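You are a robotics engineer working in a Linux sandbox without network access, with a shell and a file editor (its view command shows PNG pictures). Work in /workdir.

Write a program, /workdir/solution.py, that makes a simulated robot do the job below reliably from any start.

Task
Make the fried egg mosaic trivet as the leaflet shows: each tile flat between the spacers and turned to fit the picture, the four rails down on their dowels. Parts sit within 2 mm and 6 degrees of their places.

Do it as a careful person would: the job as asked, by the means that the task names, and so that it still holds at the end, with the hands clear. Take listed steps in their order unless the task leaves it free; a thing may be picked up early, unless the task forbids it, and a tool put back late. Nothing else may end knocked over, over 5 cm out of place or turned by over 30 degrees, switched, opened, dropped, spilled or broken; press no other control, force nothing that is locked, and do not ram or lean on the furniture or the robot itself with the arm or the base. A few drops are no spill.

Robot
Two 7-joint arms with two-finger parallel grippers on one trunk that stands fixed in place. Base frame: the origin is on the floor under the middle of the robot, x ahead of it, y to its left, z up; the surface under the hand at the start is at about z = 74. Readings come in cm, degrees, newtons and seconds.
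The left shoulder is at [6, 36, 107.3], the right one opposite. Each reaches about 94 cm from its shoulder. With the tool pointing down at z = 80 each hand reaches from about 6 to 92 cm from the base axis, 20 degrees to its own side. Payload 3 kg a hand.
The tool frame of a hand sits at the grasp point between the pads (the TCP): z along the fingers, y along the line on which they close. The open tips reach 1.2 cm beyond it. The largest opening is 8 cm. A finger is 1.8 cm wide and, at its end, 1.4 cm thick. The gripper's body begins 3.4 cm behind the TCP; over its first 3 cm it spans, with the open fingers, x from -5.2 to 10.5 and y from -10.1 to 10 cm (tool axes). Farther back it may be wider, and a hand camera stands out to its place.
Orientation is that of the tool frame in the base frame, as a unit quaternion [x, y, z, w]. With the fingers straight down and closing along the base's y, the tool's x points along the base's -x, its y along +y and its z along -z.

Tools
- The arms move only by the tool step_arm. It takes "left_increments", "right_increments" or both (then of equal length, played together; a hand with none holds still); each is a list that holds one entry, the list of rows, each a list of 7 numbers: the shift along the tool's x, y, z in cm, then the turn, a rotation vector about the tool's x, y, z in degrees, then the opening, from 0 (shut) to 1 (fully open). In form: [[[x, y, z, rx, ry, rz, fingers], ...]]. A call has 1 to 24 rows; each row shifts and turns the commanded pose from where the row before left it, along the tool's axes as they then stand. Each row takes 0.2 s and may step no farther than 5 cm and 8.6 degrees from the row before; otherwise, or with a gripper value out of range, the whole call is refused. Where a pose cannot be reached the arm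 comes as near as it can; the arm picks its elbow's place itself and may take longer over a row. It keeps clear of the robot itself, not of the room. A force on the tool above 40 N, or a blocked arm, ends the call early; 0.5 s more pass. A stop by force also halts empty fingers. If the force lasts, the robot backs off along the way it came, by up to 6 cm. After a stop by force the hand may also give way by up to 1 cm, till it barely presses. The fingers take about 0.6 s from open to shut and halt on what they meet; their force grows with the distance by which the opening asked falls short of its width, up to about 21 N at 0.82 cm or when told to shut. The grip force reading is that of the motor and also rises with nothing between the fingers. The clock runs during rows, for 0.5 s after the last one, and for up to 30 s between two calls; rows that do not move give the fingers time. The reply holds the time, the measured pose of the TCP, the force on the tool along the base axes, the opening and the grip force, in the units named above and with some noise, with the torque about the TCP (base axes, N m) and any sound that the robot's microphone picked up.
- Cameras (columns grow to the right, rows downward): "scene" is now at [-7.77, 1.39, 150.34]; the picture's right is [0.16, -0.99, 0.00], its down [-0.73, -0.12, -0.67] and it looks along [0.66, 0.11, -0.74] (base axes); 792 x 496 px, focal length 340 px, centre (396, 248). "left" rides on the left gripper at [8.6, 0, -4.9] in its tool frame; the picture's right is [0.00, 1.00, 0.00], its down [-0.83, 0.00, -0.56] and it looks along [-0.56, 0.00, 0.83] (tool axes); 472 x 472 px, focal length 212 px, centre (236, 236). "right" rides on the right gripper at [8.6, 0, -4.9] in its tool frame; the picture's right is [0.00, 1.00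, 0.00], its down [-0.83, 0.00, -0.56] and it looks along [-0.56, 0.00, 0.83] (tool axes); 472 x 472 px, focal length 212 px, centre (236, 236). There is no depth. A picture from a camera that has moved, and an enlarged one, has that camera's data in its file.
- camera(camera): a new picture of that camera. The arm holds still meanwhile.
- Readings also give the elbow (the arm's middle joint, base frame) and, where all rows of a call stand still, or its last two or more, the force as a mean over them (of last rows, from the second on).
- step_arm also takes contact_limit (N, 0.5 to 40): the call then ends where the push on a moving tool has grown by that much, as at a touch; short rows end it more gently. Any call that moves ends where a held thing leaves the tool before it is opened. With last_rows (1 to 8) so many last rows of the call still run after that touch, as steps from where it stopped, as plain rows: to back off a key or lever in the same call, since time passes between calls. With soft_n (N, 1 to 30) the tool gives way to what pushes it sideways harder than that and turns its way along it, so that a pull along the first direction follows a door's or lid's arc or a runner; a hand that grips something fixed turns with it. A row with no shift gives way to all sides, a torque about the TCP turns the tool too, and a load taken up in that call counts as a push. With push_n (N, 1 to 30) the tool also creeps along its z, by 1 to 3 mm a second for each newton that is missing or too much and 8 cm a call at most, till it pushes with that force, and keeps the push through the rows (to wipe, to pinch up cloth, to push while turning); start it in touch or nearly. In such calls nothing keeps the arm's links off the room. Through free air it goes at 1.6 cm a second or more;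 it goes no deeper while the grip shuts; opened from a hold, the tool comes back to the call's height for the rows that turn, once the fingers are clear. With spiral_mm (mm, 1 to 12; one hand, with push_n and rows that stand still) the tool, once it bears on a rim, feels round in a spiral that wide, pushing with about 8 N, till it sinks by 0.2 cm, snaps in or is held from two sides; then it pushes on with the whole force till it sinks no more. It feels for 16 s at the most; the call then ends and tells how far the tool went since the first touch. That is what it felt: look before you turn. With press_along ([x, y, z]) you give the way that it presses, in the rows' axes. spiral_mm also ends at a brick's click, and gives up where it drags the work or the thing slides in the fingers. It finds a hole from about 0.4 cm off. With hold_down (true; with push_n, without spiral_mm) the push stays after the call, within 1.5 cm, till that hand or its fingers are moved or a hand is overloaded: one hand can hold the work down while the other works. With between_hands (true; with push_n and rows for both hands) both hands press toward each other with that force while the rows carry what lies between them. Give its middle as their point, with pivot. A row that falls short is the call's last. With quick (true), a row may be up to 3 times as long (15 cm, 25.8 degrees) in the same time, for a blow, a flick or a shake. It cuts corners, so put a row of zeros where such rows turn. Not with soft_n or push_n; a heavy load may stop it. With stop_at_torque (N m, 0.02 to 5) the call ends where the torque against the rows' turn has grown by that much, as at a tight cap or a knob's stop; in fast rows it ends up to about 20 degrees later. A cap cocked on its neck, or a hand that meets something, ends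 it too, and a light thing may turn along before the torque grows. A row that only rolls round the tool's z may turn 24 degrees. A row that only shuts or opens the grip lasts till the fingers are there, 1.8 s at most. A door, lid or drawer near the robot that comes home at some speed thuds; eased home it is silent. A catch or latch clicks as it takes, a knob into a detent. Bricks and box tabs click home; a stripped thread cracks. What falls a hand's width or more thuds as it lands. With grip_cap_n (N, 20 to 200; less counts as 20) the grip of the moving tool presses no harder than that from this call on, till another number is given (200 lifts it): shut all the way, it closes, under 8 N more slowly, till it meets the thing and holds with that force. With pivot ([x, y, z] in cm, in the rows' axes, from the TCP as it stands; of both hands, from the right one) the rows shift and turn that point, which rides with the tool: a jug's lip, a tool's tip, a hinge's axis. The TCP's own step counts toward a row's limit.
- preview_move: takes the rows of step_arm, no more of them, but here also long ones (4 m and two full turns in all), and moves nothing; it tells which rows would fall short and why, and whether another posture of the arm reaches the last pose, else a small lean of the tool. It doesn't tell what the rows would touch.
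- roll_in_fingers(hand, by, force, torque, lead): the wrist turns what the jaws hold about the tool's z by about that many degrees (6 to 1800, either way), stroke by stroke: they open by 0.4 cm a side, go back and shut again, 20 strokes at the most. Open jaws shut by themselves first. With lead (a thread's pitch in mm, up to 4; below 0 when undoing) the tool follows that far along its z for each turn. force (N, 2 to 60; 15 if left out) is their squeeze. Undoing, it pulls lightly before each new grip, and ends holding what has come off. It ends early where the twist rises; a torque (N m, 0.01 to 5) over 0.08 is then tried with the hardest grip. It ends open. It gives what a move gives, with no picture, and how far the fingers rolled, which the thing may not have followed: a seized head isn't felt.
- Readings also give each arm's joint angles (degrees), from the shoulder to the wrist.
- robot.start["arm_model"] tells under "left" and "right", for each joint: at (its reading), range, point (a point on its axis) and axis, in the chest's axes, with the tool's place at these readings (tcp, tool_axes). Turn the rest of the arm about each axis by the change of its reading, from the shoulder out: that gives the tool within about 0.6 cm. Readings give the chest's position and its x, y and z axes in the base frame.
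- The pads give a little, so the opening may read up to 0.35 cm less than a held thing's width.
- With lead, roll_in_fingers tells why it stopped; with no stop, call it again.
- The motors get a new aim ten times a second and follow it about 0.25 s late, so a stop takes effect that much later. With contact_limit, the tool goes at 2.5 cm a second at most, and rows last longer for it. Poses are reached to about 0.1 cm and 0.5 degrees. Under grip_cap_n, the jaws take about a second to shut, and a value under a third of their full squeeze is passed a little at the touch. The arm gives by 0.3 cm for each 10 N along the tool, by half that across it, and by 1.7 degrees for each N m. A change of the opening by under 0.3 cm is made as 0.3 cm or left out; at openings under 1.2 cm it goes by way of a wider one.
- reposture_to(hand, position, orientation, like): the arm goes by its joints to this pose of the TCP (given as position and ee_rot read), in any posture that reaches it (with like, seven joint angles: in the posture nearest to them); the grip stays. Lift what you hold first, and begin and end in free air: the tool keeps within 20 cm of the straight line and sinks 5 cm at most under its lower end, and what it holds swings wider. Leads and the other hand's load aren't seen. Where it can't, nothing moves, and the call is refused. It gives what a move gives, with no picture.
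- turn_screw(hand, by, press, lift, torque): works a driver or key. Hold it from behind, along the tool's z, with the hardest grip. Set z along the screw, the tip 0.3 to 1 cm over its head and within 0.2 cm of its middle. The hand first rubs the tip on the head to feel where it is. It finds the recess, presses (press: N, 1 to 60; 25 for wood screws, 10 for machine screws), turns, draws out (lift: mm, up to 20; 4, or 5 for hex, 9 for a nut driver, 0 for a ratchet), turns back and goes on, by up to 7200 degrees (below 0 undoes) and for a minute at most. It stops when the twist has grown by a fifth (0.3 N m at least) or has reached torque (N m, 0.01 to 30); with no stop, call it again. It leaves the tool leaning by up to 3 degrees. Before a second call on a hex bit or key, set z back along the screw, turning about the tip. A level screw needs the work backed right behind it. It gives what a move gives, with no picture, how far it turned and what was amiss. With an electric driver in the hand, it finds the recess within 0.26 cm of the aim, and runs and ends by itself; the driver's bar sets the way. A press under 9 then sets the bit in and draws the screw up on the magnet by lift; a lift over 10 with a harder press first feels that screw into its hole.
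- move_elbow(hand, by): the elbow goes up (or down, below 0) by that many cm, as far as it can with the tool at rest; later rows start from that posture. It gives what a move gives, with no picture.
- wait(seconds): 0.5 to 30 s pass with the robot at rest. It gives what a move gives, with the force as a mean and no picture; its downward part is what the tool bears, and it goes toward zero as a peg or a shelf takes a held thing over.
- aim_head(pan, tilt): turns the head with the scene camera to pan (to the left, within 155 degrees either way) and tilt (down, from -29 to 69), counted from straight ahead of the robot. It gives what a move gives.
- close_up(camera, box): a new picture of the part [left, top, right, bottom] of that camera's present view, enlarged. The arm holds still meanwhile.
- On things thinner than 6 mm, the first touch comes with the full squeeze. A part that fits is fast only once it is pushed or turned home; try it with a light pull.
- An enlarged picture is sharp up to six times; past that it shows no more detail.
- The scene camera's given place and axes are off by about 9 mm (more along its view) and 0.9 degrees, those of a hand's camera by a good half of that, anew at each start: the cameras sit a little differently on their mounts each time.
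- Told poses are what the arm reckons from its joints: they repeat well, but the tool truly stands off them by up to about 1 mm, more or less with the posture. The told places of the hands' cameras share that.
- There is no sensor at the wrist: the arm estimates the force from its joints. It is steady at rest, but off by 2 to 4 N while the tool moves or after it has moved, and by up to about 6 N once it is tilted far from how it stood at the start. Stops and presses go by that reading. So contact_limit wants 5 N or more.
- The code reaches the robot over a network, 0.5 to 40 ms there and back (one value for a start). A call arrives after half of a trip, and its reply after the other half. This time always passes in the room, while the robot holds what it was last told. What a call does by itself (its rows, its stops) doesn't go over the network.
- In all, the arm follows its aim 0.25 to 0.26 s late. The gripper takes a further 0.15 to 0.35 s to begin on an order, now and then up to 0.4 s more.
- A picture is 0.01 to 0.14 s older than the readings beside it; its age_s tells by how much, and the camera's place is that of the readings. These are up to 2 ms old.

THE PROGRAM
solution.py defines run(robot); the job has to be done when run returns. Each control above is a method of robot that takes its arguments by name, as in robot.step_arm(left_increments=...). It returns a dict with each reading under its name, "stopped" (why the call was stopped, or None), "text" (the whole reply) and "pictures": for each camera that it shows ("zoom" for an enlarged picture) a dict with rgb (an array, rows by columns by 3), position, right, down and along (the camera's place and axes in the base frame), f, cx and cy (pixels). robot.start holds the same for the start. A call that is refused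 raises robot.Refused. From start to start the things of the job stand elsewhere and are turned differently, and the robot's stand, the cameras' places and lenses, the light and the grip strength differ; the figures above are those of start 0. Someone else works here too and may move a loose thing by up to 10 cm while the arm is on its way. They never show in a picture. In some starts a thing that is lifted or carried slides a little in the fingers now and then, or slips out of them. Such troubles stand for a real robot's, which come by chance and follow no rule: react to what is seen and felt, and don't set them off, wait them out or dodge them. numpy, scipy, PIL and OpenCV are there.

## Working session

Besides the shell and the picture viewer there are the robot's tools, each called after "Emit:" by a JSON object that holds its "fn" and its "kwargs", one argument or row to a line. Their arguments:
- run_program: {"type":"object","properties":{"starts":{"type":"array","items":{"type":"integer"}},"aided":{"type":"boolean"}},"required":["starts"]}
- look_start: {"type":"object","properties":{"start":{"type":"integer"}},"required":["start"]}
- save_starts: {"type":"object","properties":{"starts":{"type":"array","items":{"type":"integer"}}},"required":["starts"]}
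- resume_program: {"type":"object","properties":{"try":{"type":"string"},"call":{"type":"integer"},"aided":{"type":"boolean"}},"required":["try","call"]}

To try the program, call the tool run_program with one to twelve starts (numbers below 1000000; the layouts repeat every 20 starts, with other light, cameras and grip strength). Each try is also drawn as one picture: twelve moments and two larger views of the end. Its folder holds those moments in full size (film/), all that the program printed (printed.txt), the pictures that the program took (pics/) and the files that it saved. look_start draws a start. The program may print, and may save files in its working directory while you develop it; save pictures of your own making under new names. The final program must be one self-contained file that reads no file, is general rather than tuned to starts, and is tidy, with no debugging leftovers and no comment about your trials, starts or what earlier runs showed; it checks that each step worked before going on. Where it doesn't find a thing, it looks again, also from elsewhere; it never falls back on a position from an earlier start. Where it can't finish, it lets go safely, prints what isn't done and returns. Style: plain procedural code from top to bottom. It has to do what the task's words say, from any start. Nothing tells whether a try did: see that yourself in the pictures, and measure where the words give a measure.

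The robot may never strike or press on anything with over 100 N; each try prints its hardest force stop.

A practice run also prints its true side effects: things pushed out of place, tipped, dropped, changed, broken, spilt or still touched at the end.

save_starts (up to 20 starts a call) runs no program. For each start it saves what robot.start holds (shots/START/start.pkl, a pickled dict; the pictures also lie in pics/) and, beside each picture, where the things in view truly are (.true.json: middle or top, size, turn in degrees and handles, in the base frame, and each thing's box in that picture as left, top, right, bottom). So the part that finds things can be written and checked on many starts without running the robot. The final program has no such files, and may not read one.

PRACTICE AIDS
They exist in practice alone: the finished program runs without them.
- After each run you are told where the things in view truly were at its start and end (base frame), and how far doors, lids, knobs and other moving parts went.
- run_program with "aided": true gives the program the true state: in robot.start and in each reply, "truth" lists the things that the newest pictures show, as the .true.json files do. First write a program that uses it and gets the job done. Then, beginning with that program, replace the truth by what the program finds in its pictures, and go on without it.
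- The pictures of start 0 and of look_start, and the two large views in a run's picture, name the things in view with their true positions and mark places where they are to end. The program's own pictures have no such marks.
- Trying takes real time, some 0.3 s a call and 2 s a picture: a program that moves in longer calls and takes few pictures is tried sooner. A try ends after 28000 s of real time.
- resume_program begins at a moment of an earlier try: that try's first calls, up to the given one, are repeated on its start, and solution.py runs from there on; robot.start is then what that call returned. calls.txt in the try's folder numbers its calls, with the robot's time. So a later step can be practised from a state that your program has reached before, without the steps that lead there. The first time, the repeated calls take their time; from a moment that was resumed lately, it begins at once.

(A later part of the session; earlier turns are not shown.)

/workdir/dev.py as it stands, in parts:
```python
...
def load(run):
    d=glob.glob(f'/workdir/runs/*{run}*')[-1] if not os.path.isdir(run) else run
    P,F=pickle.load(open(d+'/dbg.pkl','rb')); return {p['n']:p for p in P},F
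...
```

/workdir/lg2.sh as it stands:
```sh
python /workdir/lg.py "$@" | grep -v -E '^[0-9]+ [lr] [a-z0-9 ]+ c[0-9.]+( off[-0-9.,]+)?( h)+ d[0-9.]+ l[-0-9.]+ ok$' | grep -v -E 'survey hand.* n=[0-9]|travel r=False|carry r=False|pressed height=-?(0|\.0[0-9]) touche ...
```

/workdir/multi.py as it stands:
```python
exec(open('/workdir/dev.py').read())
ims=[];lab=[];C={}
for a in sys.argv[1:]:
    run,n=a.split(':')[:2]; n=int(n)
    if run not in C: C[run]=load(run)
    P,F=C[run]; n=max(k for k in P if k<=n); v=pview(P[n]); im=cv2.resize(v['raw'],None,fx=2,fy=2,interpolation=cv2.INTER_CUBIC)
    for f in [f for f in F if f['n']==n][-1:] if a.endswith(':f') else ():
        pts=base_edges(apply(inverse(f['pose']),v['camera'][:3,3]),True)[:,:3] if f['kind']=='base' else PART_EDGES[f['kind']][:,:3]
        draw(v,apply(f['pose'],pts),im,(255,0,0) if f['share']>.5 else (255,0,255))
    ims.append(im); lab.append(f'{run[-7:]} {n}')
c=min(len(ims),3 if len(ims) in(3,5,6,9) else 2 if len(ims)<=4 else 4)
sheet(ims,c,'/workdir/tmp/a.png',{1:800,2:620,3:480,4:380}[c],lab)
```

Emit:
{"fn": "run_program", "kwargs": {
  "starts": [20,21,22,23,24,25,26,27,29,30]
}}

```text
start 20: the program ran to its end; ended at 679 s after 481 calls; force stops 0; side effects: none; picture: runs/022_start20/film.png
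truly, at the start (base frame, cm): trivet base middle [69.3, 2.7, 75.9], turned -91.0 degrees; yolk tile middle [56.9, 26.9, 75.2], turned 82.0 degrees; edge tile middle [71.4, 19.3, 75.2], turned -89.0 degrees; edge tile middle [63.1, -12.7, 75.2], turned -95.0 degrees; corner tile middle [72.3, -14.1, 75.2], turned 156.0 degrees; frame rail middle [54.3, 2.9, 75.4], turned -91.0 degrees; yolk tile middle [63.6, 25.8, 75.2], turned -92.0 degrees; edge tile middle [78.0, -20.4, 75.2], turned -90.0 degrees; edge tile middle [71.1, 25.7, 75.2], turned 1.0 degrees; corner tile middle [70.5, -20.3, 75.2], turned 4.0 degrees; frame rail middle [82.5, 2.6, 75.4], turned -91.0 degrees; yolk tile middle [63.5, 20.2, 75.2], turned -76.0 degrees; edge tile middle [55.3, -18.5, 75.2], turned 39.0 degrees; edge tile middle [55.6, -12.6, 75.2], turned -7.0 degrees; corner tile middle [63.0, -20.2, 75.2], turned -2.0 degrees; frame rail middle [69.0, 36.1, 75.4], turned 133.0 degrees
truly, at the end (base frame, cm): trivet base middle [68.1, 2.7, 75.9], turned -88.0 degrees; yolk tile middle [70.2, 0.8, 76.4], turned -88.0 degrees; edge tile middle [65.9, 8.6, 76.4], turned 2.0 degrees; edge tile middle [70.3, -3.2, 76.4], turned -178.0 degrees; corner tile middle [62.3, -3.5, 76.4], turned -178.0 degrees; frame rail middle [59.1, 1.6, 76.6], turned -88.0 degrees; yolk tile middle [66.2, 0.7, 76.4], turned -178.0 degrees; edge tile middle [62.1, 4.5, 76.4], turned 92.0 degrees; edge tile middle [69.9, 8.8, 76.4], turned 2.0 degrees; corner tile middle [74.4, -3.1, 76.4], turned -88.0 degrees; frame rail middle [77.0, 3.8, 76.6], turned 92.0 degrees; yolk tile middle [70.0, 4.8, 76.4], turned 2.0 degrees; edge tile middle [62.2, 0.5, 76.4], turned 92.0 degrees; edge tile middle [74.2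, 0.9, 76.4], turned -88.0 degrees; corner tile middle [61.9, 8.5, 76.4], turned 92.0 degrees; frame rail middle [67.0, 11.7, 76.6], turned 2.0 degrees
The trivet is finished.

start 21: the program ran to its end; ended at 591 s after 452 calls; force stops 0; side effects: none; picture: runs/022_start21/film.png
truly, at the start (base frame, cm): trivet base middle [66.2, 1.1, 75.9], turned -90.0 degrees; yolk tile middle [52.6, 24.0, 75.2], turned -90.0 degrees; edge tile middle [66.1, 14.9, 75.2], turned -92.0 degrees; edge tile middle [60.3, -14.4, 75.2], turned -93.0 degrees; corner tile middle [67.8, -14.4, 75.2], turned 4.0 degrees; frame rail middle [51.2, 1.0, 75.4], turned -90.0 degrees; yolk tile middle [60.1, 24.1, 75.2], turned -91.0 degrees; edge tile middle [75.4, -21.8, 75.2], turned -89.0 degrees; edge tile middle [67.6, 24.1, 75.2], turned 2.0 degrees; corner tile middle [67.9, -21.9, 75.2], turned 5.0 degrees; frame rail middle [79.4, 1.2, 75.4], turned -90.0 degrees; yolk tile middle [60.1, 16.6, 75.2], turned 86.0 degrees; edge tile middle [52.9, -21.9, 75.2], turned 178.0 degrees; edge tile middle [52.8, -14.4, 75.2], turned -5.0 degrees; corner tile middle [60.4, -21.9, 75.2], turned -1.0 degrees; frame rail middle [64.0, 32.6, 75.4], turned 0.0 degrees
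truly, at the end (base frame, cm): trivet base middle [65.9, 0.9, 75.9], turned -88.0 degrees; yolk tile middle [68.0, -1.0, 76.4], turned -88.0 degrees; edge tile middle [67.6, 7.0, 76.4], turned 3.0 degrees; edge tile middle [60.0, -1.3, 76.4], turned 93.0 degrees; corner tile middle [60.1, -5.3, 76.4], turned -177.0 degrees; frame rail middle [56.9, -0.3, 76.6], turned -88.0 degrees; yolk tile middle [63.9, -1.2, 76.4], turned -178.0 degrees; edge tile middle [68.0, -5.1, 76.4], turned -178.0 degrees; edge tile middle [64.1, -5.1, 76.4], turned -178.0 degrees; corner tile middle [71.7, 7.1, 76.4], turned 2.0 degrees; frame rail middle [74.8, 2.0, 76.6], turned -88.0 degrees; yolk tile middle [67.8, 3.0, 76.4], turned 2.0 degrees; edge tile middle [71.9, -0.9, 76.4], turned -88.0 degrees; edge tile middle [59.8, 2.7, 76.4], turned 92.0 degrees; corner tile middle [59.7, 6.7, 76.4], turned 92.0 degrees; frame rail middle [64.7, 9.9, 76.6], turned 2.0 degrees
The trivet is finished.

start 22: the program ran to its end; ended at 577 s after 434 calls; force stops 0; side effects: none; picture: runs/022_start22/film.png
truly, at the start (base frame, cm): trivet base middle [57.7, 3.3, 75.9], turned -90.0 degrees; yolk tile middle [44.3, 26.4, 75.2], turned -91.0 degrees; edge tile middle [59.3, 18.8, 75.2], turned 177.0 degrees; edge tile middle [51.6, -12.2, 75.2], turned -94.0 degrees; corner tile middle [61.0, -10.8, 75.2], turned -103.0 degrees; frame rail middle [42.7, 3.4, 75.4], turned -90.0 degrees; yolk tile middle [51.8, 26.3, 75.2], turned -91.0 degrees; edge tile middle [66.6, -19.8, 75.2], turned -89.0 degrees; edge tile middle [59.3, 26.3, 75.2], turned 1.0 degrees; corner tile middle [59.1, -19.7, 75.2], turned 5.0 degrees; frame rail middle [70.6, 4.8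, 75.4], turned -92.0 degrees; yolk tile middle [53.7, 18.4, 75.2], turned -20.0 degrees; edge tile middle [44.1, -19.6, 75.2], turned 177.0 degrees; edge tile middle [45.4, -12.5, 75.2], turned -156.0 degrees; corner tile middle [51.6, -19.7, 75.2], turned -2.0 degrees; frame rail middle [55.9, 34.8, 75.4], turned 0.0 degrees
truly, at the end (base frame, cm): trivet base middle [57.4, 3.6, 75.9], turned -91.0 degrees; yolk tile middle [59.4, 1.6, 76.4], turned -91.0 degrees; edge tile middle [63.4, 5.6, 76.4], turned -91.0 degrees; edge tile middle [59.5, 9.6, 76.4], turned -1.0 degrees; corner tile middle [51.3, -2.3, 76.4], turned 179.0 degrees; frame rail middle [48.4, 2.9, 76.6], turned -91.0 degrees; yolk tile middle [55.3, 1.6, 76.4], turned 179.0 degrees; edge tile middle [55.3, -2.4, 76.4], turned 179.0 degrees; edge tile middle [51.4, 5.7, 76.4], turned 90.0 degrees; corner tile middle [63.3, -2.4, 76.4], turned -91.0 degrees; frame rail middle [56.7, 12.6, 76.6], turned 180.0 degrees; yolk tile middle [59.4, 5.6, 76.4], turned 0.0 degrees; edge tile middle [59.3, -2.4, 76.4], turned 180.0 degrees; edge tile middle [51.4, 1.6, 76.4], turned 89.0 degrees; corner tile middle [51.4, 9.7, 76.4], turned 90.0 degrees; frame rail middle [58.1, -5.4, 76.6], turned 179.0 degrees
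The trivet is finished.

start 23: the program ran to its end; ended at 566 s after 430 calls; force stops 0; side effects: none; picture: runs/022_start23/film.png
truly, at the start (base frame, cm): trivet base middle [61.1, -3.2, 75.9], turned -91.0 degrees; yolk tile middle [47.9, 20.0, 75.2], turned -91.0 degrees; edge tile middle [62.8, 12.3, 75.2], turned 176.0 degrees; edge tile middle [54.9, -18.6, 75.2], turned -95.0 degrees; corner tile middle [62.4, -18.7, 75.2], turned 3.0 degrees; frame rail middle [46.1, -3.0, 75.4], turned -91.0 degrees; yolk tile middle [55.4, 19.9, 75.2], turned -92.0 degrees; edge tile middle [69.8, -26.3, 75.2], turned -90.0 degrees; edge tile middle [62.9, 19.8, 75.2], turned 0.0 degrees; corner tile middle [62.3, -26.2, 75.2], turned 4.0 degrees; frame rail middle [74.3, -3.4, 75.4], turned -91.0 degrees; yolk tile middle [53.8, 14.1, 75.2], turned 75.0 degrees; edge tile middle [46.2, -24.8, 75.2], turned -160.0 degrees; edge tile middle [47.4, -18.5, 75.2], turned -7.0 degrees; corner tile middle [54.8, -26.1, 75.2], turned -2.0 degrees; frame rail middle [59.6, 28.3, 75.4], turned -1.0 degrees
truly, at the end (base frame, cm): trivet base middle [61.1, -3.2, 75.9], turned -91.0 degrees; yolk tile middle [59.1, -5.2, 76.4], turned 179.0 degrees; edge tile middle [67.2, -1.2, 76.4], turned -90.0 degrees; edge tile middle [63.2, 2.8, 76.4], turned -1.0 degrees; corner tile middle [55.0, -9.1, 76.4], turned 180.0 degrees; frame rail middle [52.1, -3.9, 76.6], turned -91.0 degrees; yolk tile middle [63.1, -1.2, 76.4], turned 0.0 degrees; edge tile middle [63.1, -9.2, 76.4], turned 179.0 degrees; edge tile middle [59.1, -9.2, 76.4], turned 179.0 degrees; corner tile middle [67.0, -9.2, 76.4], turned -91.0 degrees; frame rail middle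 [60.4, 5.9, 76.6], turned 179.0 degrees; yolk tile middle [59.2, -1.1, 76.4], turned 89.0 degrees; edge tile middle [55.2, -5.1, 76.4], turned 89.0 degrees; edge tile middle [55.2, -1.1, 76.4], turned 89.0 degrees; corner tile middle [67.2, 2.7, 76.4], turned -1.0 degrees; frame rail middle [61.8, -12.2, 76.6], turned 179.0 degrees
The trivet is finished.

start 24: the program ran to its end; ended at 698 s after 507 calls; force stops 0; side effects: none; picture: runs/022_start24/film.png
truly, at the start (base frame, cm): trivet base middle [72.4, 13.0, 75.9], turned -93.0 degrees; yolk tile middle [60.0, 36.6, 75.2], turned -93.0 degrees; edge tile middle [74.6, 28.4, 75.2], turned 174.0 degrees; edge tile middle [65.6, -2.2, 75.2], turned -97.0 degrees; corner tile middle [73.1, -2.6, 75.2], turned 1.0 degrees; frame rail middle [57.4, 13.7, 75.4], turned -93.0 degrees; yolk tile middle [67.5, 36.3, 75.2], turned -94.0 degrees; edge tile middle [80.3, -10.4, 75.2], turned -92.0 degrees; edge tile middle [75.0, 35.9, 75.2], turned -2.0 degrees; corner tile middle [72.8, -10.0, 75.2], turned 2.0 degrees; frame rail middle [85.6, 12.4, 75.4], turned -93.0 degrees; yolk tile middle [67.1, 28.8, 75.2], turned 83.0 degrees; edge tile middle [57.8, -9.3, 75.2], turned 175.0 degrees; edge tile middle [59.2, -1.1, 75.2], turned 25.0 degrees; corner tile middle [65.3, -9.7, 75.2], turned -4.0 degrees; frame rail middle [71.9, 44.6, 75.4], turned -3.0 degrees
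truly, at the end (base frame, cm): trivet base middle [72.4, 13.0, 75.9], turned -93.0 degrees; yolk tile middle [70.3, 11.1, 76.4], turned 177.0 degrees; edge tile middle [78.5, 14.6, 76.4], turned -93.0 degrees; edge tile middle [70.7, 19.1, 76.4], turned -3.0 degrees; corner tile middle [66.7, 19.3, 76.4], turned 87.0 degrees; frame rail middle [63.4, 12.6, 76.6], turned -93.0 degrees; yolk tile middle [70.5, 15.0, 76.4], turned 87.0 degrees; edge tile middle [70.1, 7.1, 76.4], turned 177.0 degrees; edge tile middle [74.7, 18.9, 76.4], turned -3.0 degrees; corner tile middle [78.7, 18.7, 76.4], turned -3.0 degrees; frame rail middle [81.4, 13.4, 76.6], turned -93.0 degrees; yolk tile middle [74.5, 14.9, 76.4], turned -3.0 degrees; edge tile middle [74.1, 6.9, 76.4], turned 177.0 degrees; edge tile middle [66.3, 11.3, 76.4], turned 87.0 degrees; corner tile middle [66.1, 7.3, 76.4], turned 178.0 degrees; frame rail middle [72.8, 3.9, 76.6], turned -3.0 degrees
The trivet is finished.

start 25: the program ran to its end; ended at 538 s after 424 calls; force stops 0; side effects: none; picture: runs/022_start25/film.png
truly, at the start (base frame, cm): trivet base middle [51.8, 13.8, 75.9], turned -92.0 degrees; yolk tile middle [38.4, 35.7, 75.2], turned 4.0 degrees; edge tile middle [53.9, 29.2, 75.2], turned 175.0 degrees; edge tile middle [45.2, -1.5, 75.2], turned -96.0 degrees; corner tile middle [52.7, -1.7, 75.2], turned 2.0 degrees; frame rail middle [36.8, 14.4, 75.4], turned -92.0 degrees; yolk tile middle [46.7, 37.0, 75.2], turned -93.0 degrees; edge tile middle [59.9, -9.5, 75.2], turned -91.0 degrees; edge tile middle [55.4, 34.8, 75.2], turned -76.0 degrees; corner tile middle [52.4, -9.2, 75.2], turned 3.0 degrees; frame rail middle [65.0, 13.3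, 75.4], turned -92.0 degrees; yolk tile middle [46.4, 28.3, 75.2], turned -172.0 degrees; edge tile middle [37.4, -8.7, 75.2], turned 175.0 degrees; edge tile middle [37.7, -1.2, 75.2], turned -8.0 degrees; corner tile middle [44.9, -8.9, 75.2], turned -3.0 degrees; frame rail middle [51.0, 45.4, 75.4], turned -2.0 degrees
truly, at the end (base frame, cm): trivet base middle [51.8, 13.8, 75.9], turned -92.0 degrees; yolk tile middle [53.8, 11.8, 76.4], turned -92.0 degrees; edge tile middle [57.9, 15.6, 76.4], turned -92.0 degrees; edge tile middle [54.1, 19.8, 76.4], turned -2.0 degrees; corner tile middle [58.1, 19.5, 76.4], turned -2.0 degrees; frame rail middle [42.8, 13.4, 76.6], turned -92.0 degrees; yolk tile middle [53.9, 15.7, 76.4], turned -2.0 degrees; edge tile middle [45.9, 16.1, 76.4], turned 88.0 degrees; edge tile middle [49.6, 7.9, 76.4], turned 178.0 degrees; corner tile middle [46.1, 20.1, 76.4], turned 88.0 degrees; frame rail middle [52.3, 4.8, 76.6], turned -2.0 degrees; yolk tile middle [50.0, 15.8, 76.4], turned 87.0 degrees; edge tile middle [53.7, 7.8, 76.4], turned 178.0 degrees; edge tile middle [45.7, 12.0, 76.4], turned 88.0 degrees; corner tile middle [45.6, 8.0, 76.4], turned 178.0 degrees; frame rail middle [60.9, 14.3, 76.6], turned -92.0 degrees
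The trivet is finished.

start 26: the program ran to its end; ended at 607 s after 451 calls; force stops 0; side effects: none; picture: runs/022_start26/film.png
truly, at the start (base frame, cm): trivet base middle [57.9, 10.5, 75.9], turned -89.0 degrees; yolk tile middle [44.2, 33.4, 75.2], turned -90.0 degrees; edge tile middle [59.3, 26.1, 75.2], turned 178.0 degrees; edge tile middle [53.1, -3.2, 75.2], turned -70.0 degrees; corner tile middle [59.6, -4.9, 75.2], turned 4.0 degrees; frame rail middle [42.9, 10.4, 75.4], turned -89.0 degrees; yolk tile middle [51.7, 33.5, 75.2], turned -90.0 degrees; edge tile middle [67.2, -12.4, 75.2], turned -88.0 degrees; edge tile middle [60.7, 35.5, 75.2], turned 35.0 degrees; corner tile middle [59.7, -12.4, 75.2], turned 6.0 degrees; frame rail middle [71.1, 10.7, 75.4], turned -89.0 degrees; yolk tile middle [51.8, 26.0, 75.2], turned 86.0 degrees; edge tile middle [45.9, -12.6, 75.2], turned 73.0 degrees; edge tile middle [44.6, -5.1, 75.2], turned -5.0 degrees; corner tile middle [52.2, -12.5, 75.2], turned -1.0 degrees; frame rail middle [55.6, 42.0, 75.4], turned 1.0 degrees
truly, at the end (base frame, cm): trivet base middle [58.0, 10.5, 75.9], turned -89.0 degrees; yolk tile middle [60.0, 8.5, 76.4], turned -89.0 degrees; edge tile middle [63.9, 12.6, 76.4], turned -89.0 degrees; edge tile middle [56.0, 4.5, 76.4], turned -179.0 degrees; corner tile middle [51.9, 16.5, 76.4], turned 90.0 degrees; frame rail middle [49.0, 9.6, 76.6], turned -89.0 degrees; yolk tile middle [56.0, 8.5, 76.4], turned -179.0 degrees; edge tile middle [52.0, 12.5, 76.4], turned 91.0 degrees; edge tile middle [51.9, 8.5, 76.4], turned 91.0 degrees; corner tile middle [63.9, 16.6, 76.4], turned 1.0 degrees; frame rail middle [57.1, 19.6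, 76.6], turned -179.0 degrees; yolk tile middle [59.9, 12.6, 76.4], turned 0.0 degrees; edge tile middle [60.0, 4.6, 76.4], turned -180.0 degrees; edge tile middle [59.9, 16.5, 76.4], turned 0.0 degrees; corner tile middle [64.0, 4.6, 76.4], turned -89.0 degrees; frame rail middle [67.0, 11.5, 76.6], turned -89.0 degrees
The trivet is finished.

start 27: the program ran to its end; ended at 622 s after 479 calls; force stops 0; side effects: none; picture: runs/022_start27/film.png
truly, at the start (base frame, cm): trivet base middle [58.9, 14.2, 75.9], turned -91.0 degrees; yolk tile middle [46.6, 37.1, 75.2], turned 57.0 degrees; edge tile middle [60.7, 29.7, 75.2], turned 176.0 degrees; edge tile middle [52.7, -1.2, 75.2], turned -95.0 degrees; corner tile middle [60.2, -1.3, 75.2], turned 3.0 degrees; frame rail middle [43.9, 14.5, 75.4], turned -91.0 degrees; yolk tile middle [53.3, 37.3, 75.2], turned -92.0 degrees; edge tile middle [67.6, -8.9, 75.2], turned -90.0 degrees; edge tile middle [60.8, 37.2, 75.2], turned 0.0 degrees; corner tile middle [61.5, -10.0, 75.2], turned 55.0 degrees; frame rail middle [72.1, 14.0, 75.4], turned -91.0 degrees; yolk tile middle [53.2, 29.8, 75.2], turned 85.0 degrees; edge tile middle [45.1, -8.6, 75.2], turned 177.0 degrees; edge tile middle [45.3, -2.0, 75.2], turned 92.0 degrees; corner tile middle [52.6, -8.7, 75.2], turned -2.0 degrees; frame rail middle [57.4, 45.8, 75.4], turned -1.0 degrees
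truly, at the end (base frame, cm): trivet base middle [58.9, 14.1, 75.9], turned -91.0 degrees; yolk tile middle [60.8, 12.1, 76.4], turned -91.0 degrees; edge tile middle [64.9, 16.0, 76.4], turned -90.0 degrees; edge tile middle [61.0, 20.1, 76.4], turned -1.0 degrees; corner tile middle [53.0, 20.2, 76.4], turned 90.0 degrees; frame rail middle [49.9, 13.5, 76.6], turned -91.0 degrees; yolk tile middle [56.9, 12.2, 76.4], turned 179.0 degrees; edge tile middle [56.8, 8.1, 76.4], turned 180.0 degrees; edge tile middle [52.9, 16.2, 76.4], turned 90.0 degrees; corner tile middle [65.0, 20.0, 76.4], turned -2.0 degrees; frame rail middle [58.3, 23.1, 76.6], turned 179.0 degrees; yolk tile middle [60.9, 16.1, 76.4], turned -1.0 degrees; edge tile middle [60.8, 8.0, 76.4], turned 179.0 degrees; edge tile middle [52.8, 12.2, 76.4], turned 89.0 degrees; corner tile middle [64.8, 8.0, 76.4], turned -91.0 degrees; frame rail middle [67.9, 14.8, 76.6], turned -91.0 degrees
The trivet is finished.

start 29: the program ran to its end; ended at 685 s after 524 calls; force stops 0; side effects: none; picture: runs/022_start29/film.png
truly, at the start (base frame, cm): trivet base middle [67.3, 4.6, 75.9], turned -92.0 degrees; yolk tile middle [54.9, 30.0, 75.2], turned 125.0 degrees; edge tile middle [69.3, 20.1, 75.2], turned 176.0 degrees; edge tile middle [61.7, -10.0, 75.2], turned 173.0 degrees; corner tile middle [68.4, -10.9, 75.2], turned 2.0 degrees; frame rail middle [52.3, 5.0, 75.4], turned -92.0 degrees; yolk tile middle [62.0, 27.8, 75.2], turned -92.0 degrees; edge tile middle [75.7, -17.2, 75.2], turned 114.0 degrees; edge tile middle [69.5, 27.6, 75.2], turned 0.0 degrees; corner tile middle [68.2, -18.4, 75.2], turned 3.0 degrees; frame rail middle [80.5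, 4.3, 75.4], turned -92.0 degrees; yolk tile middle [61.8, 20.3, 75.2], turned 84.0 degrees; edge tile middle [52.6, -16.5, 75.2], turned -124.0 degrees; edge tile middle [54.0, -8.8, 75.2], turned -79.0 degrees; corner tile middle [60.7, -18.2, 75.2], turned -3.0 degrees; frame rail middle [66.2, 36.2, 75.4], turned -2.0 degrees
truly, at the end (base frame, cm): trivet base middle [67.3, 4.7, 75.9], turned -92.0 degrees; yolk tile middle [65.3, 2.8, 76.4], turned 178.0 degrees; edge tile middle [73.4, 6.5, 76.4], turned -91.0 degrees; edge tile middle [61.2, 2.9, 76.4], turned 88.0 degrees; corner tile middle [61.5, 10.9, 76.4], turned 89.0 degrees; frame rail middle [58.3, 4.1, 76.6], turned -92.0 degrees; yolk tile middle [69.3, 2.6, 76.4], turned -91.0 degrees; edge tile middle [65.2, -1.2, 76.4], turned 179.0 degrees; edge tile middle [73.2, 2.6, 76.4], turned -92.0 degrees; corner tile middle [73.5, 10.5, 76.4], turned -1.0 degrees; frame rail middle [76.4, 5.3, 76.6], turned 88.0 degrees; yolk tile middle [69.4, 6.7, 76.4], turned -2.0 degrees; edge tile middle [61.4, 6.8, 76.4], turned 88.0 degrees; edge tile middle [69.2, -1.3, 76.4], turned 178.0 degrees; corner tile middle [61.1, -1.2, 76.4], turned 179.0 degrees; frame rail middle [66.8, 13.7, 76.6], turned -2.0 degrees
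The trivet is finished.

start 30: the program ran to its end; ended at 668 s after 487 calls; force stops 0; side effects: none; picture: runs/022_start30/film.png
truly, at the start (base frame, cm): trivet base middle [56.8, 3.1, 75.9], turned -90.0 degrees; yolk tile middle [43.4, 26.2, 75.2], turned -91.0 degrees; edge tile middle [58.4, 18.6, 75.2], turned 177.0 degrees; edge tile middle [50.7, -12.3, 75.2], turned -94.0 degrees; corner tile middle [58.2, -12.4, 75.2], turned 3.0 degrees; frame rail middle [41.8, 3.2, 75.4], turned -90.0 degrees; yolk tile middle [50.9, 26.2, 75.2], turned -91.0 degrees; edge tile middle [65.6, -19.9, 75.2], turned -89.0 degrees; edge tile middle [56.6, 27.6, 75.2], turned 8.0 degrees; corner tile middle [58.1, -19.9, 75.2], turned 5.0 degrees; frame rail middle [70.0, 3.0, 75.4], turned -90.0 degrees; yolk tile middle [52.8, 17.3, 75.2], turned 113.0 degrees; edge tile middle [43.1, -19.8, 75.2], turned 177.0 degrees; edge tile middle [44.7, -11.0, 75.2], turned 72.0 degrees; corner tile middle [50.4, -18.4, 75.2], turned 110.0 degrees; frame rail middle [55.0, 34.6, 75.4], turned 0.0 degrees
truly, at the end (base frame, cm): trivet base middle [56.4, 2.4, 75.9], turned -95.0 degrees; yolk tile middle [54.2, 0.6, 76.4], turned 175.0 degrees; edge tile middle [62.6, 4.0, 76.4], turned -94.0 degrees; edge tile middle [58.0, -3.7, 76.4], turned 175.0 degrees; corner tile middle [62.8, 8.0, 76.4], turned -4.0 degrees; frame rail middle [56.5, -6.6, 76.6], turned -5.0 degrees; yolk tile middle [58.6, 4.3, 76.4], turned -5.0 degrees; edge tile middle [50.6, 4.9, 76.4], turned 86.0 degrees; edge tile middle [54.0, -3.4, 76.4], turned 175.0 degrees; corner tile middle [61.9, -4.0, 76.4], turned -94.0 degrees; frame rail middle [56.3, 11.5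, 76.6], turned 175.0 degrees; yolk tile middle [58.2, 0.3, 76.4], turned -95.0 degrees; edge tile middle [58.9, 8.3, 76.4], turned -4.0 degrees; edge tile middle [50.3, 0.9, 76.4], turned 85.0 degrees; corner tile middle [50.9, 8.9, 76.4], turned 86.0 degrees; frame rail middle [47.4, 2.4, 76.6], turned -94.0 degrees
The trivet is finished.
```

```bash
cd /workdir; sh lg2.sh '022_*' | grep -v "plan_direct r=None" | cut -c1-150 | head -150
```

```text
== 022_start20
    30 get_ready r=True leaflet=[89.65 -2.65 -1.40 0 0 9.00] kinds=cccceeeeeeeerrrryyyy
239 l right edge 2 c8.67 off.70,0
    240 plan_relay hand=left to=[71.63 18.87 -.30 0 0 -.89] part=[78.61 18.22] grip=[0 0 .55 0 0 -90] cost=4.44
    331 plan_relay hand=right to=[59.00 -12.97 -.30 0 0 -.91] part=[78.08 -12.74] grip=[0 0 .55 0 0 0] cost=6.24
347 l far left corner c4.61 off0,-.70
    349 sight_part r=None
    349 take r=False
371 l near rail c1.95 h d.80 l.36 SLOT[.09 -.01 .19 .44 -1.05 -.01] share=.89 face=1.00
393 r right rail c2.32 h h d.73 l.31 SLOT[-.13 -.04 .12 -.55 1.35 -.25] share=.93 face=1.00
420 l left rail c2.32 h d.66 l.88
    432 spiral left=.18
 SLOT[-.09 -.05 -.18 .32 .19 .18] share=.85 face=1.00
    441 plan_relay hand=left to=[70.83 19.01 .10 0 0 -178.72] part=[82.54 2.67] grip=[1.50 .28 .72 0 20.38 178.84] cost=17.92
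455 l far rail c4.43 h d.72 l.90
    468 spiral left=.25
    472 search_base r=[68.23 2.74 .07 .14 .02 2.08]
    481 end real=821.81
== 022_start21
    32 get_ready r=True leaflet=[88.90 9.35 -1.40 0 0 -7.00] kinds=cccceeeeeeeerrrryyyy
108 l far edge 1 c.55
    116 STOP why=in row 9 (left hand): the held thing left the tool at=[72.14 3.12 79.67] F=[.30 2.00 -.20] w=0
    122 spot_stray centre=[72.14 3.12] r=[72.69 4.51 1.26 .57 -.49 -81.75] score=.86 side=False truth=()
219 r right edge 1 c.78 HELDheld=([-.09 .12 -.45 -1.30 -.18 .11], 1.00) base=([.09 -.02 -.04 -.01 .06 -.09], .81) d.04 l-.07 ok
257 l right edge 2 c2.40
    259 sight_part r=None
    259 take r=False
301 r near right corner c3.26 off.70,0 HELDheld=([-.03 .05 -.09 .03 -3.83 -.11], .90) base=([-.06 .08 -.06 -.29 .01 -.02], .84) h d.42 l.47 ok
381 r right rail c2.44 h d.62 l.18 SLOT[.02 -.07 -.16 .38 .04 .16] share=.89 face=1.00
406 l left rail c2.19 h d.64 l.95
    418 spiral left=.21
 SLOT[-.04 -.08 -.15 -.04 -.31 .13] share=.92 face=1.00
427 l far rail c10.35 off3.22,0 lean15.69,0
    428 plan_relay hand=left to=[67.24 17.01 .10 0 0 1.81] part=[79.37 1.16] grip=[1.50 .13 .42 0 9.42 179.75] cost=10.70
 h d.74 l.40 ok
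    452 end real=694.89
== 022_start22
    30 get_ready r=True leaflet=[77.97 -1.39 -1.40 0 0 -9.00] kinds=ccceeeeeeeeerrrryyyy
221 l near edge 2 c2.16 h d.43 l.48 SLOT[-.05 -.04 -.03 -.15 -1.78 .32] share=.94 face=1.00
337 r near rail c1.95 h d.73 l.27 SLOT[.05 -.08 -.16 -.03 -.48 .11] share=.89 face=1.00
359 l right rail c1.95 h d.82 l.95
    371 spiral left=.38
409 l left rail c7.06 off1.50,0
    410 plan_relay hand=left to=[59.51 19.65 .10 0 0 -.54] part=[70.60 4.87] grip=[1.50 .13 .42 0 9.42 179.75] cost=8.76
 h d.69 l.33 ok
    434 end real=676.66
== 022_start23
    30 get_ready r=True leaflet=[81.56 1.28 -1.40 0 0 6.00] kinds=cccceeeeeeeerrrryyyy
405 r left rail c10.32 off-3.00,0
    406 plan_relay hand=right to=[63.60 12.66 .10 0 0 -.87] part=[74.22 -3.37] grip=[-4.50 0 .15 0 0 0] cost=12.75
 h d.78 l.33 SLOT[.01 -.06 -.15 .58 -.11 .27] share=.94 face=1.00
    430 end real=638.93
== 022_start24
    30 get_ready r=True leaflet=[95.39 7.99 -1.40 0 0 9.00] kinds=cccceeeeeeeerrrryyyy
85 l far right yolk c7.54
    86 plan_relay hand=left to=[67.24 29.27 -.30 0 0 87.19] part=[82.94 33.88] grip=[.70 0 .55 0 0 180] cost=7.30
 h d.52 l.52 ok
239 r right edge 2 c7.64
    240 plan_relay hand=right to=[65.66 -2.69 -.30 0 0 -2.82] part=[80.29 -10.26] grip=[0 0 .55 0 0 90] cost=7.44
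    242 sight_part r=None
    242 take r=False
    242 plan_relay r=None
    242 plan_rescue r=None
    242 plan_clearing r=(right, [82.95 -5.90 -.30 -.01 0 -94.67], [-3.81 -3.24], 17.78)
    246 slid z=-.35 F=[3.70 3.10 8.20]
    252 spot_stray centre=[79.14 -9.14] r=[79.87 -8.67 -.31 .63 -.06 -94.15] score=.98 side=False truth=()
    314 plan_relay hand=right to=[69.63 -2.90 -.30 0 0 -92.77] part=[72.81 -10.07] grip=[0 0 .55 0 0 90] cost=5.51
    350 plan_relay hand=right to=[69.65 -2.85 -.30 0 0 -137.78] part=[81.08 -.95] grip=[0 .92 .69 -7.85 -7.85 -89.75] cost=18.18
407 l right rail c2.49 h d.67 l.27 SLOT[.07 0 .20 -.58 -1.10 -.11] share=.95 face=1.00
430 l left rail c18.54 off-7.72,0 lean0,-10
    433 plan_relay hand=right to=[65.61 -2.68 .10 0 0 -2.83] part=[70.14 -18.14] grip=[0 0 .15 0 0 0] cost=4.23
    469 plan_relay hand=left to=[75.15 28.93 .10 0 0 177.10] part=[85.56 12.32] grip=[0 .28 .72 0 20.38 178.84] cost=14.49
    507 end real=769.21
== 022_start25
    30 get_ready r=True leaflet=[76.73 15.28 -1.40 0 0 -1.00] kinds=cccceeeeeeeerrrryyyy
351 l right rail c2.19 h d.94 l1.16
    363 spiral left=.50
399 l far rail c1.82 h d.70 l1.10
    411 spiral left=.29
 SLOT[-.01 -.01 -.04 -1.23 .30 .22] share=.96 face=1.00
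    424 end real=605.19
== 022_start26
    30 get_ready r=True leaflet=[77.44 11.59 -1.40 0 0 -5.00] kinds=cccceeeeeeeerrrryyyy
106 l far edge 1 c.47 h d.38 l.23 SLOT[-.01 -.14 .12 -5.91 .02 -.39] share=.99 face=1.00
    127 slid z=.91 F=[-1.80 1.80 6.60]
345 l near rail c1.95 h d.74 l.32 SLOT[.19 .02 .43 -.54 -2.09 -.02] share=.81 face=1.00
367 r right rail c2.21 h d.69 l.30 SLOT[-.02 -.05 -.15 -.27 .01 .10] share=.84 face=1.00
    412 plan_relay hand=left to=[60.13 -5.38 .10 0 0 .58] part=[71.10 10.70] grip=[0 .28 .72 0 20.38 178.84] cost=13.18
    451 end real=670.36
== 022_start27
    30 get_ready r=True leaflet=[79.87 11.22 -1.40 0 0 -2.00] kinds=cccceeeeeeeerrrryyyy
67 l near right yolk c.64
    75 STOP why=in row 13 (left hand): the held thing left the tool at=[56.80 12.34 79.46] F=[1.90 -.70 .20] w=0
    81 spot_stray centre=[56.81 12.34] r=[56.27 15.39 1.87 2.51 3.47 -170.21] score=.89 side=False truth=()
82 l near right yolk c.09
    91 STOP why=in row 1 (left hand): the held thing left the tool at=[56.26 15.17 79.44] F=[2.70 -3.40 1.00] w=0
    97 spot_stray centre=[56.26 15.17] r=[56.53 15.58 1.74 -1.03 -4.06 -170.10] score=.76 side=False truth=()
    99 spot_stray centre=[56.26 15.17] r=[56.53 15.56 1.74 -.89 -2.40 -170] score=.93 side=False truth=()
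    99 spot_stray centre=[56.26 15.17] r=[56.53 15.58 1.72 -1.16 -4.41 -170.33] score=.76 side=False truth=()
215 l near edge 1 c.63
    222 STOP why=in row 4 (left hand): the held thing left the tool at=[45.32 -2.05 79.41] F=[2.00 .50 .80] w=0
    228 spot_stray centre=[45.32 -2.05] r=[45.26 -1.98 -.33 -1.44 -.50 91.46] score=.96 side=False truth=()
306 r near left corner c3.02 off.70,0 HELDheld=([-.05 0 -.13 -.39 -2.18 -.13], 1.00) base=([-.06 .07 -.01 -.05 -.19 .16], .92) h d.40 l.45 ok
387 l near rail c1.95 h d.65 l.95
    399 spiral left=.29
    479 end real=700.65
== 022_start29
    30 get_ready r=True leaflet=[86.86 3.22 -1.40 0 0 3.00] kinds=cccceeeeeeeerrrryyyy
67 l near right yolk c.64
    74 take r=False
    80 spot_stray centre=[62.00 27.81] r=[62.35 19.63 -.32 .12 -2.58 -91.20] score=.91 side=False truth=()
81 l near right yolk c.22
    89 STOP why=in row 13 (left hand): the held thing left the tool at=[65.25 2.85 79.70] F=[.20 .50 -.20] w=0
    95 spot_stray centre=[65.25 2.85] r=[64.62 5.25 1.81 .43 -.04 175.11] score=.83 side=False truth=()
172 l left edge 2 c1.94
    180 STOP why=in row 20 (left hand): the held thing left the tool at=[67.46 12.15 79.45] F=[-.60 -.20 -.70] w=0
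    186 spot_stray centre=[67.46 12.14] r=[66.97 15.60 .60 -23.34 -3.87 -17.76] score=1.00 side=False truth=()
    187 plan_relay hand=left to=[61.74 20.92 -.30 0 0 43.48] part=[66.97 15.60] grip=[0 -.22 .69 7.85 7.85 -89.75] cost=5.83
337 r near right corner c3.44 off.70,0 HELDheld=([.10 -.06 -.22 -.03 -4.29 -.12], 1.00) base=([.01 0 -.02 -.12 -.19 -.03], .95) h d.33 l.41 ok
    376 plan_relay hand=right to=[60.76 -11.10 -.30 0 0 -1.64] part=[68.12 -18.33] grip=[0 0 .55 0 0 0] cost=4.44
    431 pressed height=-.11 touched=True
435 r right rail c2.28 HELDheld=([-.11 -.08 .32 .16 1.29 -.02], .98) base=([-.02 -.01 0 .02 -.35 -.09], .94) h h d.99 l.61 ok
464 l left rail c2.23 h d.72 l1.17
    476 spiral left=.36
    485 plan_relay hand=left to=[69.83 20.76 .10 0 0 178.47] part=[80.49 4.35] grip=[0 .28 .72 0 20.38 178.84] cost=14.84
    518 pressed height=-.12 touched=True
    524 end real=744.22
== 022_start30
    30 get_ready r=True leaflet=[74.74 -7.36 -1.40 0 0 -3.00] kinds=cccceeeeeeeerrrryyyy
341 l near rail c1.92 h d.73 l.27 SLOT[.01 -.03 -.13 -2.00 .42 -.13] share=.89 face=1.00
361 l right rail c1.68 h d.59 l.97
    373 spiral left=.16
387 r far rail c2.02 h h h h h
    405 insert r=False
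    412 put_back r=True
    416 preview text=right hand would fall short: row 4, 5 (row 4: joint 1, 2 at its end (1 is at the shoulder); short by 4.3 cm and .0 degrees; anoth
    417 preview text=right hand would fall short: row 5, 6 (row 5: joint 1, 2 at its end (1 is at the shoulder); short by 4.3 cm and .0 degrees; anoth
    418 preview text=right hand would fall short: row 5, 6 (row 5: joint 1, 2 at its end (1 is at the shoulder); short by 4.2 cm and 18.0 degrees; ano
    419 preview text=right hand would fall short: row 6, 7 (row 6: joint 1, 2 at its end (1 is at the shoulder); short by 4.3 cm and 19.0 degrees; ano
    420 preview text=right hand would fall short: row 5, 6 (row 5: joint 1, 2 at its end (1 is at the shoulder); short by 2.1 cm and 5.0 degrees; anot
421 r far rail c3.19 off1.50,0 h d.76 l.91
    433 spiral left=.29
    442 preview text=right hand would fall short: row 2, 3, 4, 5 (row 2: joint 1, 2 at its end (1 is at the shoulder); short by 5.0 cm and .0 degrees;
    443 preview text=right hand would fall short: row 3, 4, 5 (row 3: joint 1, 2 at its end (1 is at the shoulder); short by 6.9 cm and 33.0 degrees; 
    444 preview text=right hand would fall short: row 3, 4, 5 (row 3: joint 1, 2 at its end (1 is at the shoulder); short by 4.1 cm and 16.0 degrees; 
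    445 preview text=right hand would fall short: row 3, 4, 5 (row 3: joint 1, 2 at its end (1 is at the shoulder); short by 2.8 cm and 11.0 degrees; 
    448 plan_relay hand=left to=[59.77 18.15 .10 0 0 175.65] part=[69.87 3.02] grip=[0 .28 .72 0 20.38 178.84] cost=16.07
462 l left rail c1.51 h d.64 l.68 SLOT[.04 .03 .77 -.59 4.38 0] share=.79 face=1.00
    487 end real=808.10
```

```bash
cd /workdir && awk '$1>=361 && $1<=487' runs/022_start30/log.txt | cut -c1-230
```

```text
 361  467.1 plan_direct hand=left to=right rail part=[41.75 3.27] grip=[0.00 0.00 0.55 0.00 -0.00 180.00] cost=1.68
 363  468.3 sight_part r=[-0.06 -0.03 -0.00 -0.00 -0.06 -0.00]
 370  477.8 sight_held ok=(True, True) held=([0.03 0.00 -0.11 -0.20 -0.05 -0.06], 0.96) base=([0.06 0.01 0.02 0.13 -0.03 0.09], 0.89)
 372  478.8 STOP why=in row 9 (left hand): the force on the tool changed by as much as w at=[57.51 -5.87 78.91] F=[-0.10 0.50 -0.20] w=1.43
 372  481.1 down kind=rail depth=0.59 left=0.97 miss=[-0.02 -0.01 -0.97 0.00 -0.00 0.08]
 373  498.6 spiral left=0.16
 377  502.4 slot name=right rail off=[0.09 -0.03 0.09 -0.39 -0.50 -0.33] share=0.88 face=1.00
 380  505.5 STOP why=in row 17 (left hand): the force on the tool changed by as much as  at=[57.02 -6.13 78.51] F=[-0.90 2.00 3.60] w=0.00
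 380  509.4 pressed height=-0.02 touched=True
 387  518.1 plan_direct hand=right to=far rail part=[54.66 -28.35] grip=[0.00 0.00 0.55 0.00 -0.00 180.00] cost=2.02
 389  523.4 sight_part r=[-0.02 -0.05 -0.01 0.01 -0.04 0.07]
 396  533.1 sight_held ok=(True, True) held=([-0.07 0.03 -0.17 -0.16 0.22 0.10], 0.95) base=([0.10 -0.06 0.06 -0.07 -0.15 0.11], 0.96)
 398  534.2 sight_held ok=(True, True) held=([0.02 0.03 -0.01 -0.03 -0.07 0.05], 0.95) base=([0.03 -0.03 0.05 -0.09 -0.22 0.08], 0.96)
 400  535.2 sight_held ok=(True, True) held=([0.00 0.02 0.01 0.04 0.20 -0.06], 0.93) base=([-0.00 -0.00 0.06 -0.15 -0.13 -0.00], 0.96)
 402  536.2 sight_held ok=(True, True) held=([-0.03 0.01 -0.00 -0.29 -0.01 -0.02], 0.93) base=([0.02 0.03 0.06 -0.08 -0.17 -0.05], 0.96)
 404  537.3 sight_held ok=(True, True) held=([-0.00 0.01 0.00 -0.22 0.00 0.02], 0.92) base=([0.01 -0.00 0.06 -0.08 -0.19 0.00], 0.96)
 405  538.3 insert r=False
 409  544.4 STOP why=in row 13 (right hand): the force on the tool changed by as much as at=[54.67 -28.43 76.75] F=[0.10 0.80 1.90] w=1.43
 412  550.9 put_back r=True
 416  556.7 preview text=right hand would fall short: row 4, 5 (row 4: joint 1, 2 at its end (1 is at the shoulder); short by 4.3 cm and 0.0 degrees; another posture of the arm reaches the last pose)
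 417  556.7 preview text=right hand would fall short: row 5, 6 (row 5: joint 1, 2 at its end (1 is at the shoulder); short by 4.3 cm and 0.0 degrees; another posture of the arm reaches the last pose)
 418  556.7 preview text=right hand would fall short: row 5, 6 (row 5: joint 1, 2 at its end (1 is at the shoulder); short by 4.2 cm and 18.0 degrees; another posture of the arm reaches the last pose)
 419  556.7 preview text=right hand would fall short: row 6, 7 (row 6: joint 1, 2 at its end (1 is at the shoulder); short by 4.3 cm and 19.0 degrees; another posture of the arm reaches the last pose)
 420  556.7 preview text=right hand would fall short: row 5, 6 (row 5: joint 1, 2 at its end (1 is at the shoulder); short by 2.1 cm and 5.0 degrees; another posture of the arm reaches the last pose)
 421  556.7 plan_direct hand=right to=far rail part=[54.66 -28.35] grip=[1.50 -0.00 0.55 0.00 -0.00 180.00] cost=3.19
 423  561.7 sight_part r=[0.15 -0.08 -0.02 -0.00 -0.02 -0.55]
 430  571.4 sight_held ok=(True, True) held=([-0.08 0.09 0.06 -0.14 0.24 -0.17], 0.96) base=([-0.02 -0.04 0.06 -0.16 -0.23 0.02], 0.95)
 432  572.6 STOP why=in row 9 (right hand): the force on the tool changed by as much as  at=[65.49 1.89 78.75] F=[0.70 -0.60 -1.30] w=1.46
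 432  575.0 down kind=rail depth=0.76 left=0.91 miss=[-0.10 0.02 -0.91 -0.00 -0.16 0.34]
 433  586.7 spiral left=0.29
 437  589.8 slot name=far rail off=[0.02 -0.06 -0.11 0.37 0.21 -0.22] share=0.94 face=1.00
 440  592.9 STOP why=in row 16 (right hand): the force on the tool changed by as much as at=[65.61 2.47 78.53] F=[0.10 -0.40 0.20] w=0.00
 440  596.6 pressed height=0.02 touched=True
 441  597.7 plan_direct r=None
 442  597.7 preview text=right hand would fall short: row 2, 3, 4, 5 (row 2: joint 1, 2 at its end (1 is at the shoulder); short by 5.0 cm and 0.0 degrees; another posture of the arm reaches the last pose)
 443  597.7 preview text=right hand would fall short: row 3, 4, 5 (row 3: joint 1, 2 at its end (1 is at the shoulder); short by 6.9 cm and 33.0 degrees; another posture of the arm reaches the last pose)
 444  597.7 preview text=right hand would fall short: row 3, 4, 5 (row 3: joint 1, 2 at its end (1 is at the shoulder); short by 4.1 cm and 16.0 degrees; another posture of the arm reaches the last pose)
 445  597.7 preview text=right hand would fall short: row 3, 4, 5 (row 3: joint 1, 2 at its end (1 is at the shoulder); short by 2.8 cm and 11.0 degrees; another posture of the arm reaches the last pose)
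 448  604.9 plan_relay hand=left to=[59.77 18.15 0.10 0.00 0.00 175.65] part=[69.87 3.02] grip=[0.00 0.28 0.72 0.00 20.38 178.84] cost=16.07
 450  608.2 sight_part r=[0.00 -0.11 -0.03 0.00 -0.05 0.07]
 458  620.0 STOP why=in row 12 (left hand): the force on the tool changed by as much as  at=[59.77 17.79 76.90] F=[-1.80 -0.60 3.20] w=1.46
 462  626.0 plan_direct hand=left to=left rail part=[59.77 18.15] grip=[0.00 0.00 0.55 0.00 -0.00 0.00] cost=1.51
 465  632.4 sight_part r=[-0.03 0.08 -0.00 0.00 0.05 -0.20]
 472  644.5 sight_held ok=(True, True) held=([-0.04 -0.04 -0.06 0.31 0.04 -0.26], 0.96) base=([-0.17 0.05 -0.01 -0.13 -0.07 -0.28], 0.91)
 474  645.6 STOP why=in row 11 (left hand): the force on the tool changed by as much as  at=[56.36 11.44 78.55] F=[-1.00 1.00 3.50] w=1.46
 474  648.4 down kind=rail depth=0.64 left=0.68 miss=[0.01 -0.04 -0.68 0.13 0.34 -0.14]
 478  652.0 slot name=left rail off=[0.04 0.03 0.77 -0.59 4.38 -0.00] share=0.79 face=1.00
 481  655.6 STOP why=in row 16 (left hand): the force on the tool changed by as much as  at=[56.24 11.52 78.50] F=[-1.70 -1.00 2.90] w=0.00
 481  659.3 pressed height=-0.03 touched=True
 487  668.1 end real=808.10
```

```bash
cd /workdir && cat > solution.py <<'E'
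import numpy as np
def run(robot):
    s=robot.start
    for h in ('left','right'): print(h,s[h+'_position'],s[h+'_ee_rot'],s[h+'_joint angles'],s[h+'_elbow'])
    print(list(s))
    m=s.get('arm_model')
    if m: print([(j['range']) for j in m['right']['joints']] if 'joints' in m['right'] else m['right'])
E
python - <<'E'
import pickle
s=pickle.load(open('/workdir/shots/10/start.pkl','rb'))
m=s['arm_model']
for h in m:
    print(h, m[h].keys() if isinstance(m[h],dict) else m[h])
print(m['right'])
for k in range(20):
    s=pickle.load(open(f'/workdir/shots/{k}/start.pkl','rb')); print(k,s['left_joint angles'],s['right_joint angles'])
E
python multi.py 022_start30:396:f 2>/dev/null; sed -n '385,397p' runs/022_start30/calls.txt
```

```text
left dict_keys(['at', 'range', 'point', 'axis', 'slides', 'tcp', 'tool_axes'])
right dict_keys(['at', 'range', 'point', 'axis', 'slides', 'tcp', 'tool_axes'])
{'at': [4.57, -4.33, 4.71, 127.37, 0.4, 56.93, 9.02], 'range': [[-164.0, 164.0], [-99.0, 99.0], [-164.0, 164.0], [6.0, 174.0], [-164.0, 164.0], [-33.0, 179.0], [-209.0, 119.0]], 'point': [[6.0, -36.0, 0.0], [6.0, -36.0, 0.0], [3.62, -36.19, 31.51], [11.74, -34.86, 32.13], [47.96, -29.04, 18.1], [47.96, -29.04, 18.1], [56.66, -27.65, 7.4]], 'axis': [[0.0, 0.0, 1.0], [-0.0798, 0.9968, 0.0], [-0.0752, -0.006, 0.9971], [-0.1611, 0.9869, -0.0062], [0.8278, 0.1317, -0.5454], [-0.1573, 0.9875, -0.0003], [0.0003, -0.0002, -1.0]], 'slides': [False, False, False, False, False, False, False], 'tcp': [56.66, -27.66, -2.6], 'tool_axes': [[-1.0, -0.0005, -0.0003], [-0.0005, 1.0, -0.0002], [0.0003, -0.0002, -1.0]]}
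0 [17.4, -6.4, 4.8, 133.1, 0.7, 53.4, 21.8] [5.5, 3.1, 3.7, 117.4, -0.4, 59.5, 9.1]
1 [10.1, -4.3, 8.3, 136.7, 0.8, 47.6, 17.7] [6.9, -3.0, 4.9, 128.1, 0.3, 54.8, 11.5]
2 [6.2, -6.9, 6.1, 135.1, 0.9, 51.7, 11.6] [4.8, 6.0, -1.4, 121.0, 0.2, 52.9, 3.3]
3 [20.5, -5.0, 4.9, 125.1, 0.5, 59.8, 25.2] [-0.8, -8.3, 0.4, 137.0, 0.1, 51.2, -0.4]
4 [4.2, -1.0, 0.4, 122.3, 0.0, 58.7, 4.6] [17.0, 21.9, 4.5, 86.4, -1.8, 71.8, 21.8]
5 [-1.7, -1.9, -0.6, 130.9, 0.0, 51.0, -2.3] [15.3, 7.4, 4.7, 109.7, -0.6, 62.9, 20.3]
6 [3.1, -24.4, 2.6, 147.4, 1.3, 57.0, 4.8] [19.4, -11.3, 6.4, 128.6, 1.4, 62.7, 24.9]
7 [5.7, -16.4, 5.8, 148.1, 2.2, 48.3, 9.9] [15.2, 11.5, 4.0, 102.5, -0.9, 66.0, 19.5]
8 [4.7, -2.0, 2.5, 127.2, 0.1, 54.8, 7.2] [1.9, -2.8, 1.8, 129.7, 0.1, 53.1, 3.6]
9 [10.5, -18.1, 8.0, 135.9, 2.8, 62.1, 16.9] [9.5, 2.7, 5.1, 125.6, -0.3, 51.8, 14.7]
10 [15.7, -12.9, 6.4, 135.9, 1.7, 56.9, 21.0] [4.6, -4.3, 4.7, 127.4, 0.4, 56.9, 9.0]
11 [-9.9, -6.3, 0.9, 138.5, 0.1, 47.8, -9.2] [30.8, 0.4, 4.5, 130.7, 0.0, 48.9, 35.3]
12 [4.4, -17.2, 5.4, 149.1, 2.1, 48.0, 8.2] [20.5, 7.7, 5.9, 120.1, -1.0, 52.2, 26.8]
13 [10.9, 7.3, 4.7, 114.3, -0.7, 58.4, 16.0] [9.4, -1.0, 4.3, 128.9, 0.1, 52.0, 13.8]
14 [9.5, -18.6, 8.0, 147.6, 3.3, 50.9, 15.0] [7.4, 15.1, 4.9, 110.5, -1.6, 54.5, 13.0]
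15 [3.8, -25.8, 4.3, 141.8, 2.0, 64.0, 6.8] [13.9, -4.5, 5.1, 123.8, 0.5, 60.7, 18.7]
16 [15.1, -7.7, 5.4, 136.8, 0.8, 51.0, 19.9] [7.4, -17.8, 8.1, 137.9, 2.8, 59.7, 13.6]
17 [-2.7, -12.6, -0.5, 138.6, -0.1, 54.2, -3.1] [20.8, -7.1, 5.6, 131.9, 1.0, 55.2, 25.9]
18 [14.5, 16.2, 5.3, 109.5, -1.9, 54.3, 20.7] [3.7, 1.8, -0.6, 119.4, 0.0, 58.7, 3.1]
19 [1.3, -26.5, -0.5, 143.0, -0.2, 63.4, 1.0] [18.3, 14.9, 5.8, 96.0, -1.6, 69.1, 24.5]
385 515.6 s step_arm
386 518.1 s step_arm
387 518.1 s preview_move
388 523.4 s step_arm
389 523.4 s camera
390 524.5 s step_arm
391 526.5 s step_arm
392 527.4 s step_arm
393 528.5 s step_arm
394 529.6 s step_arm
395 533.1 s step_arm
396 533.1 s camera
397 534.2 s step_arm
```

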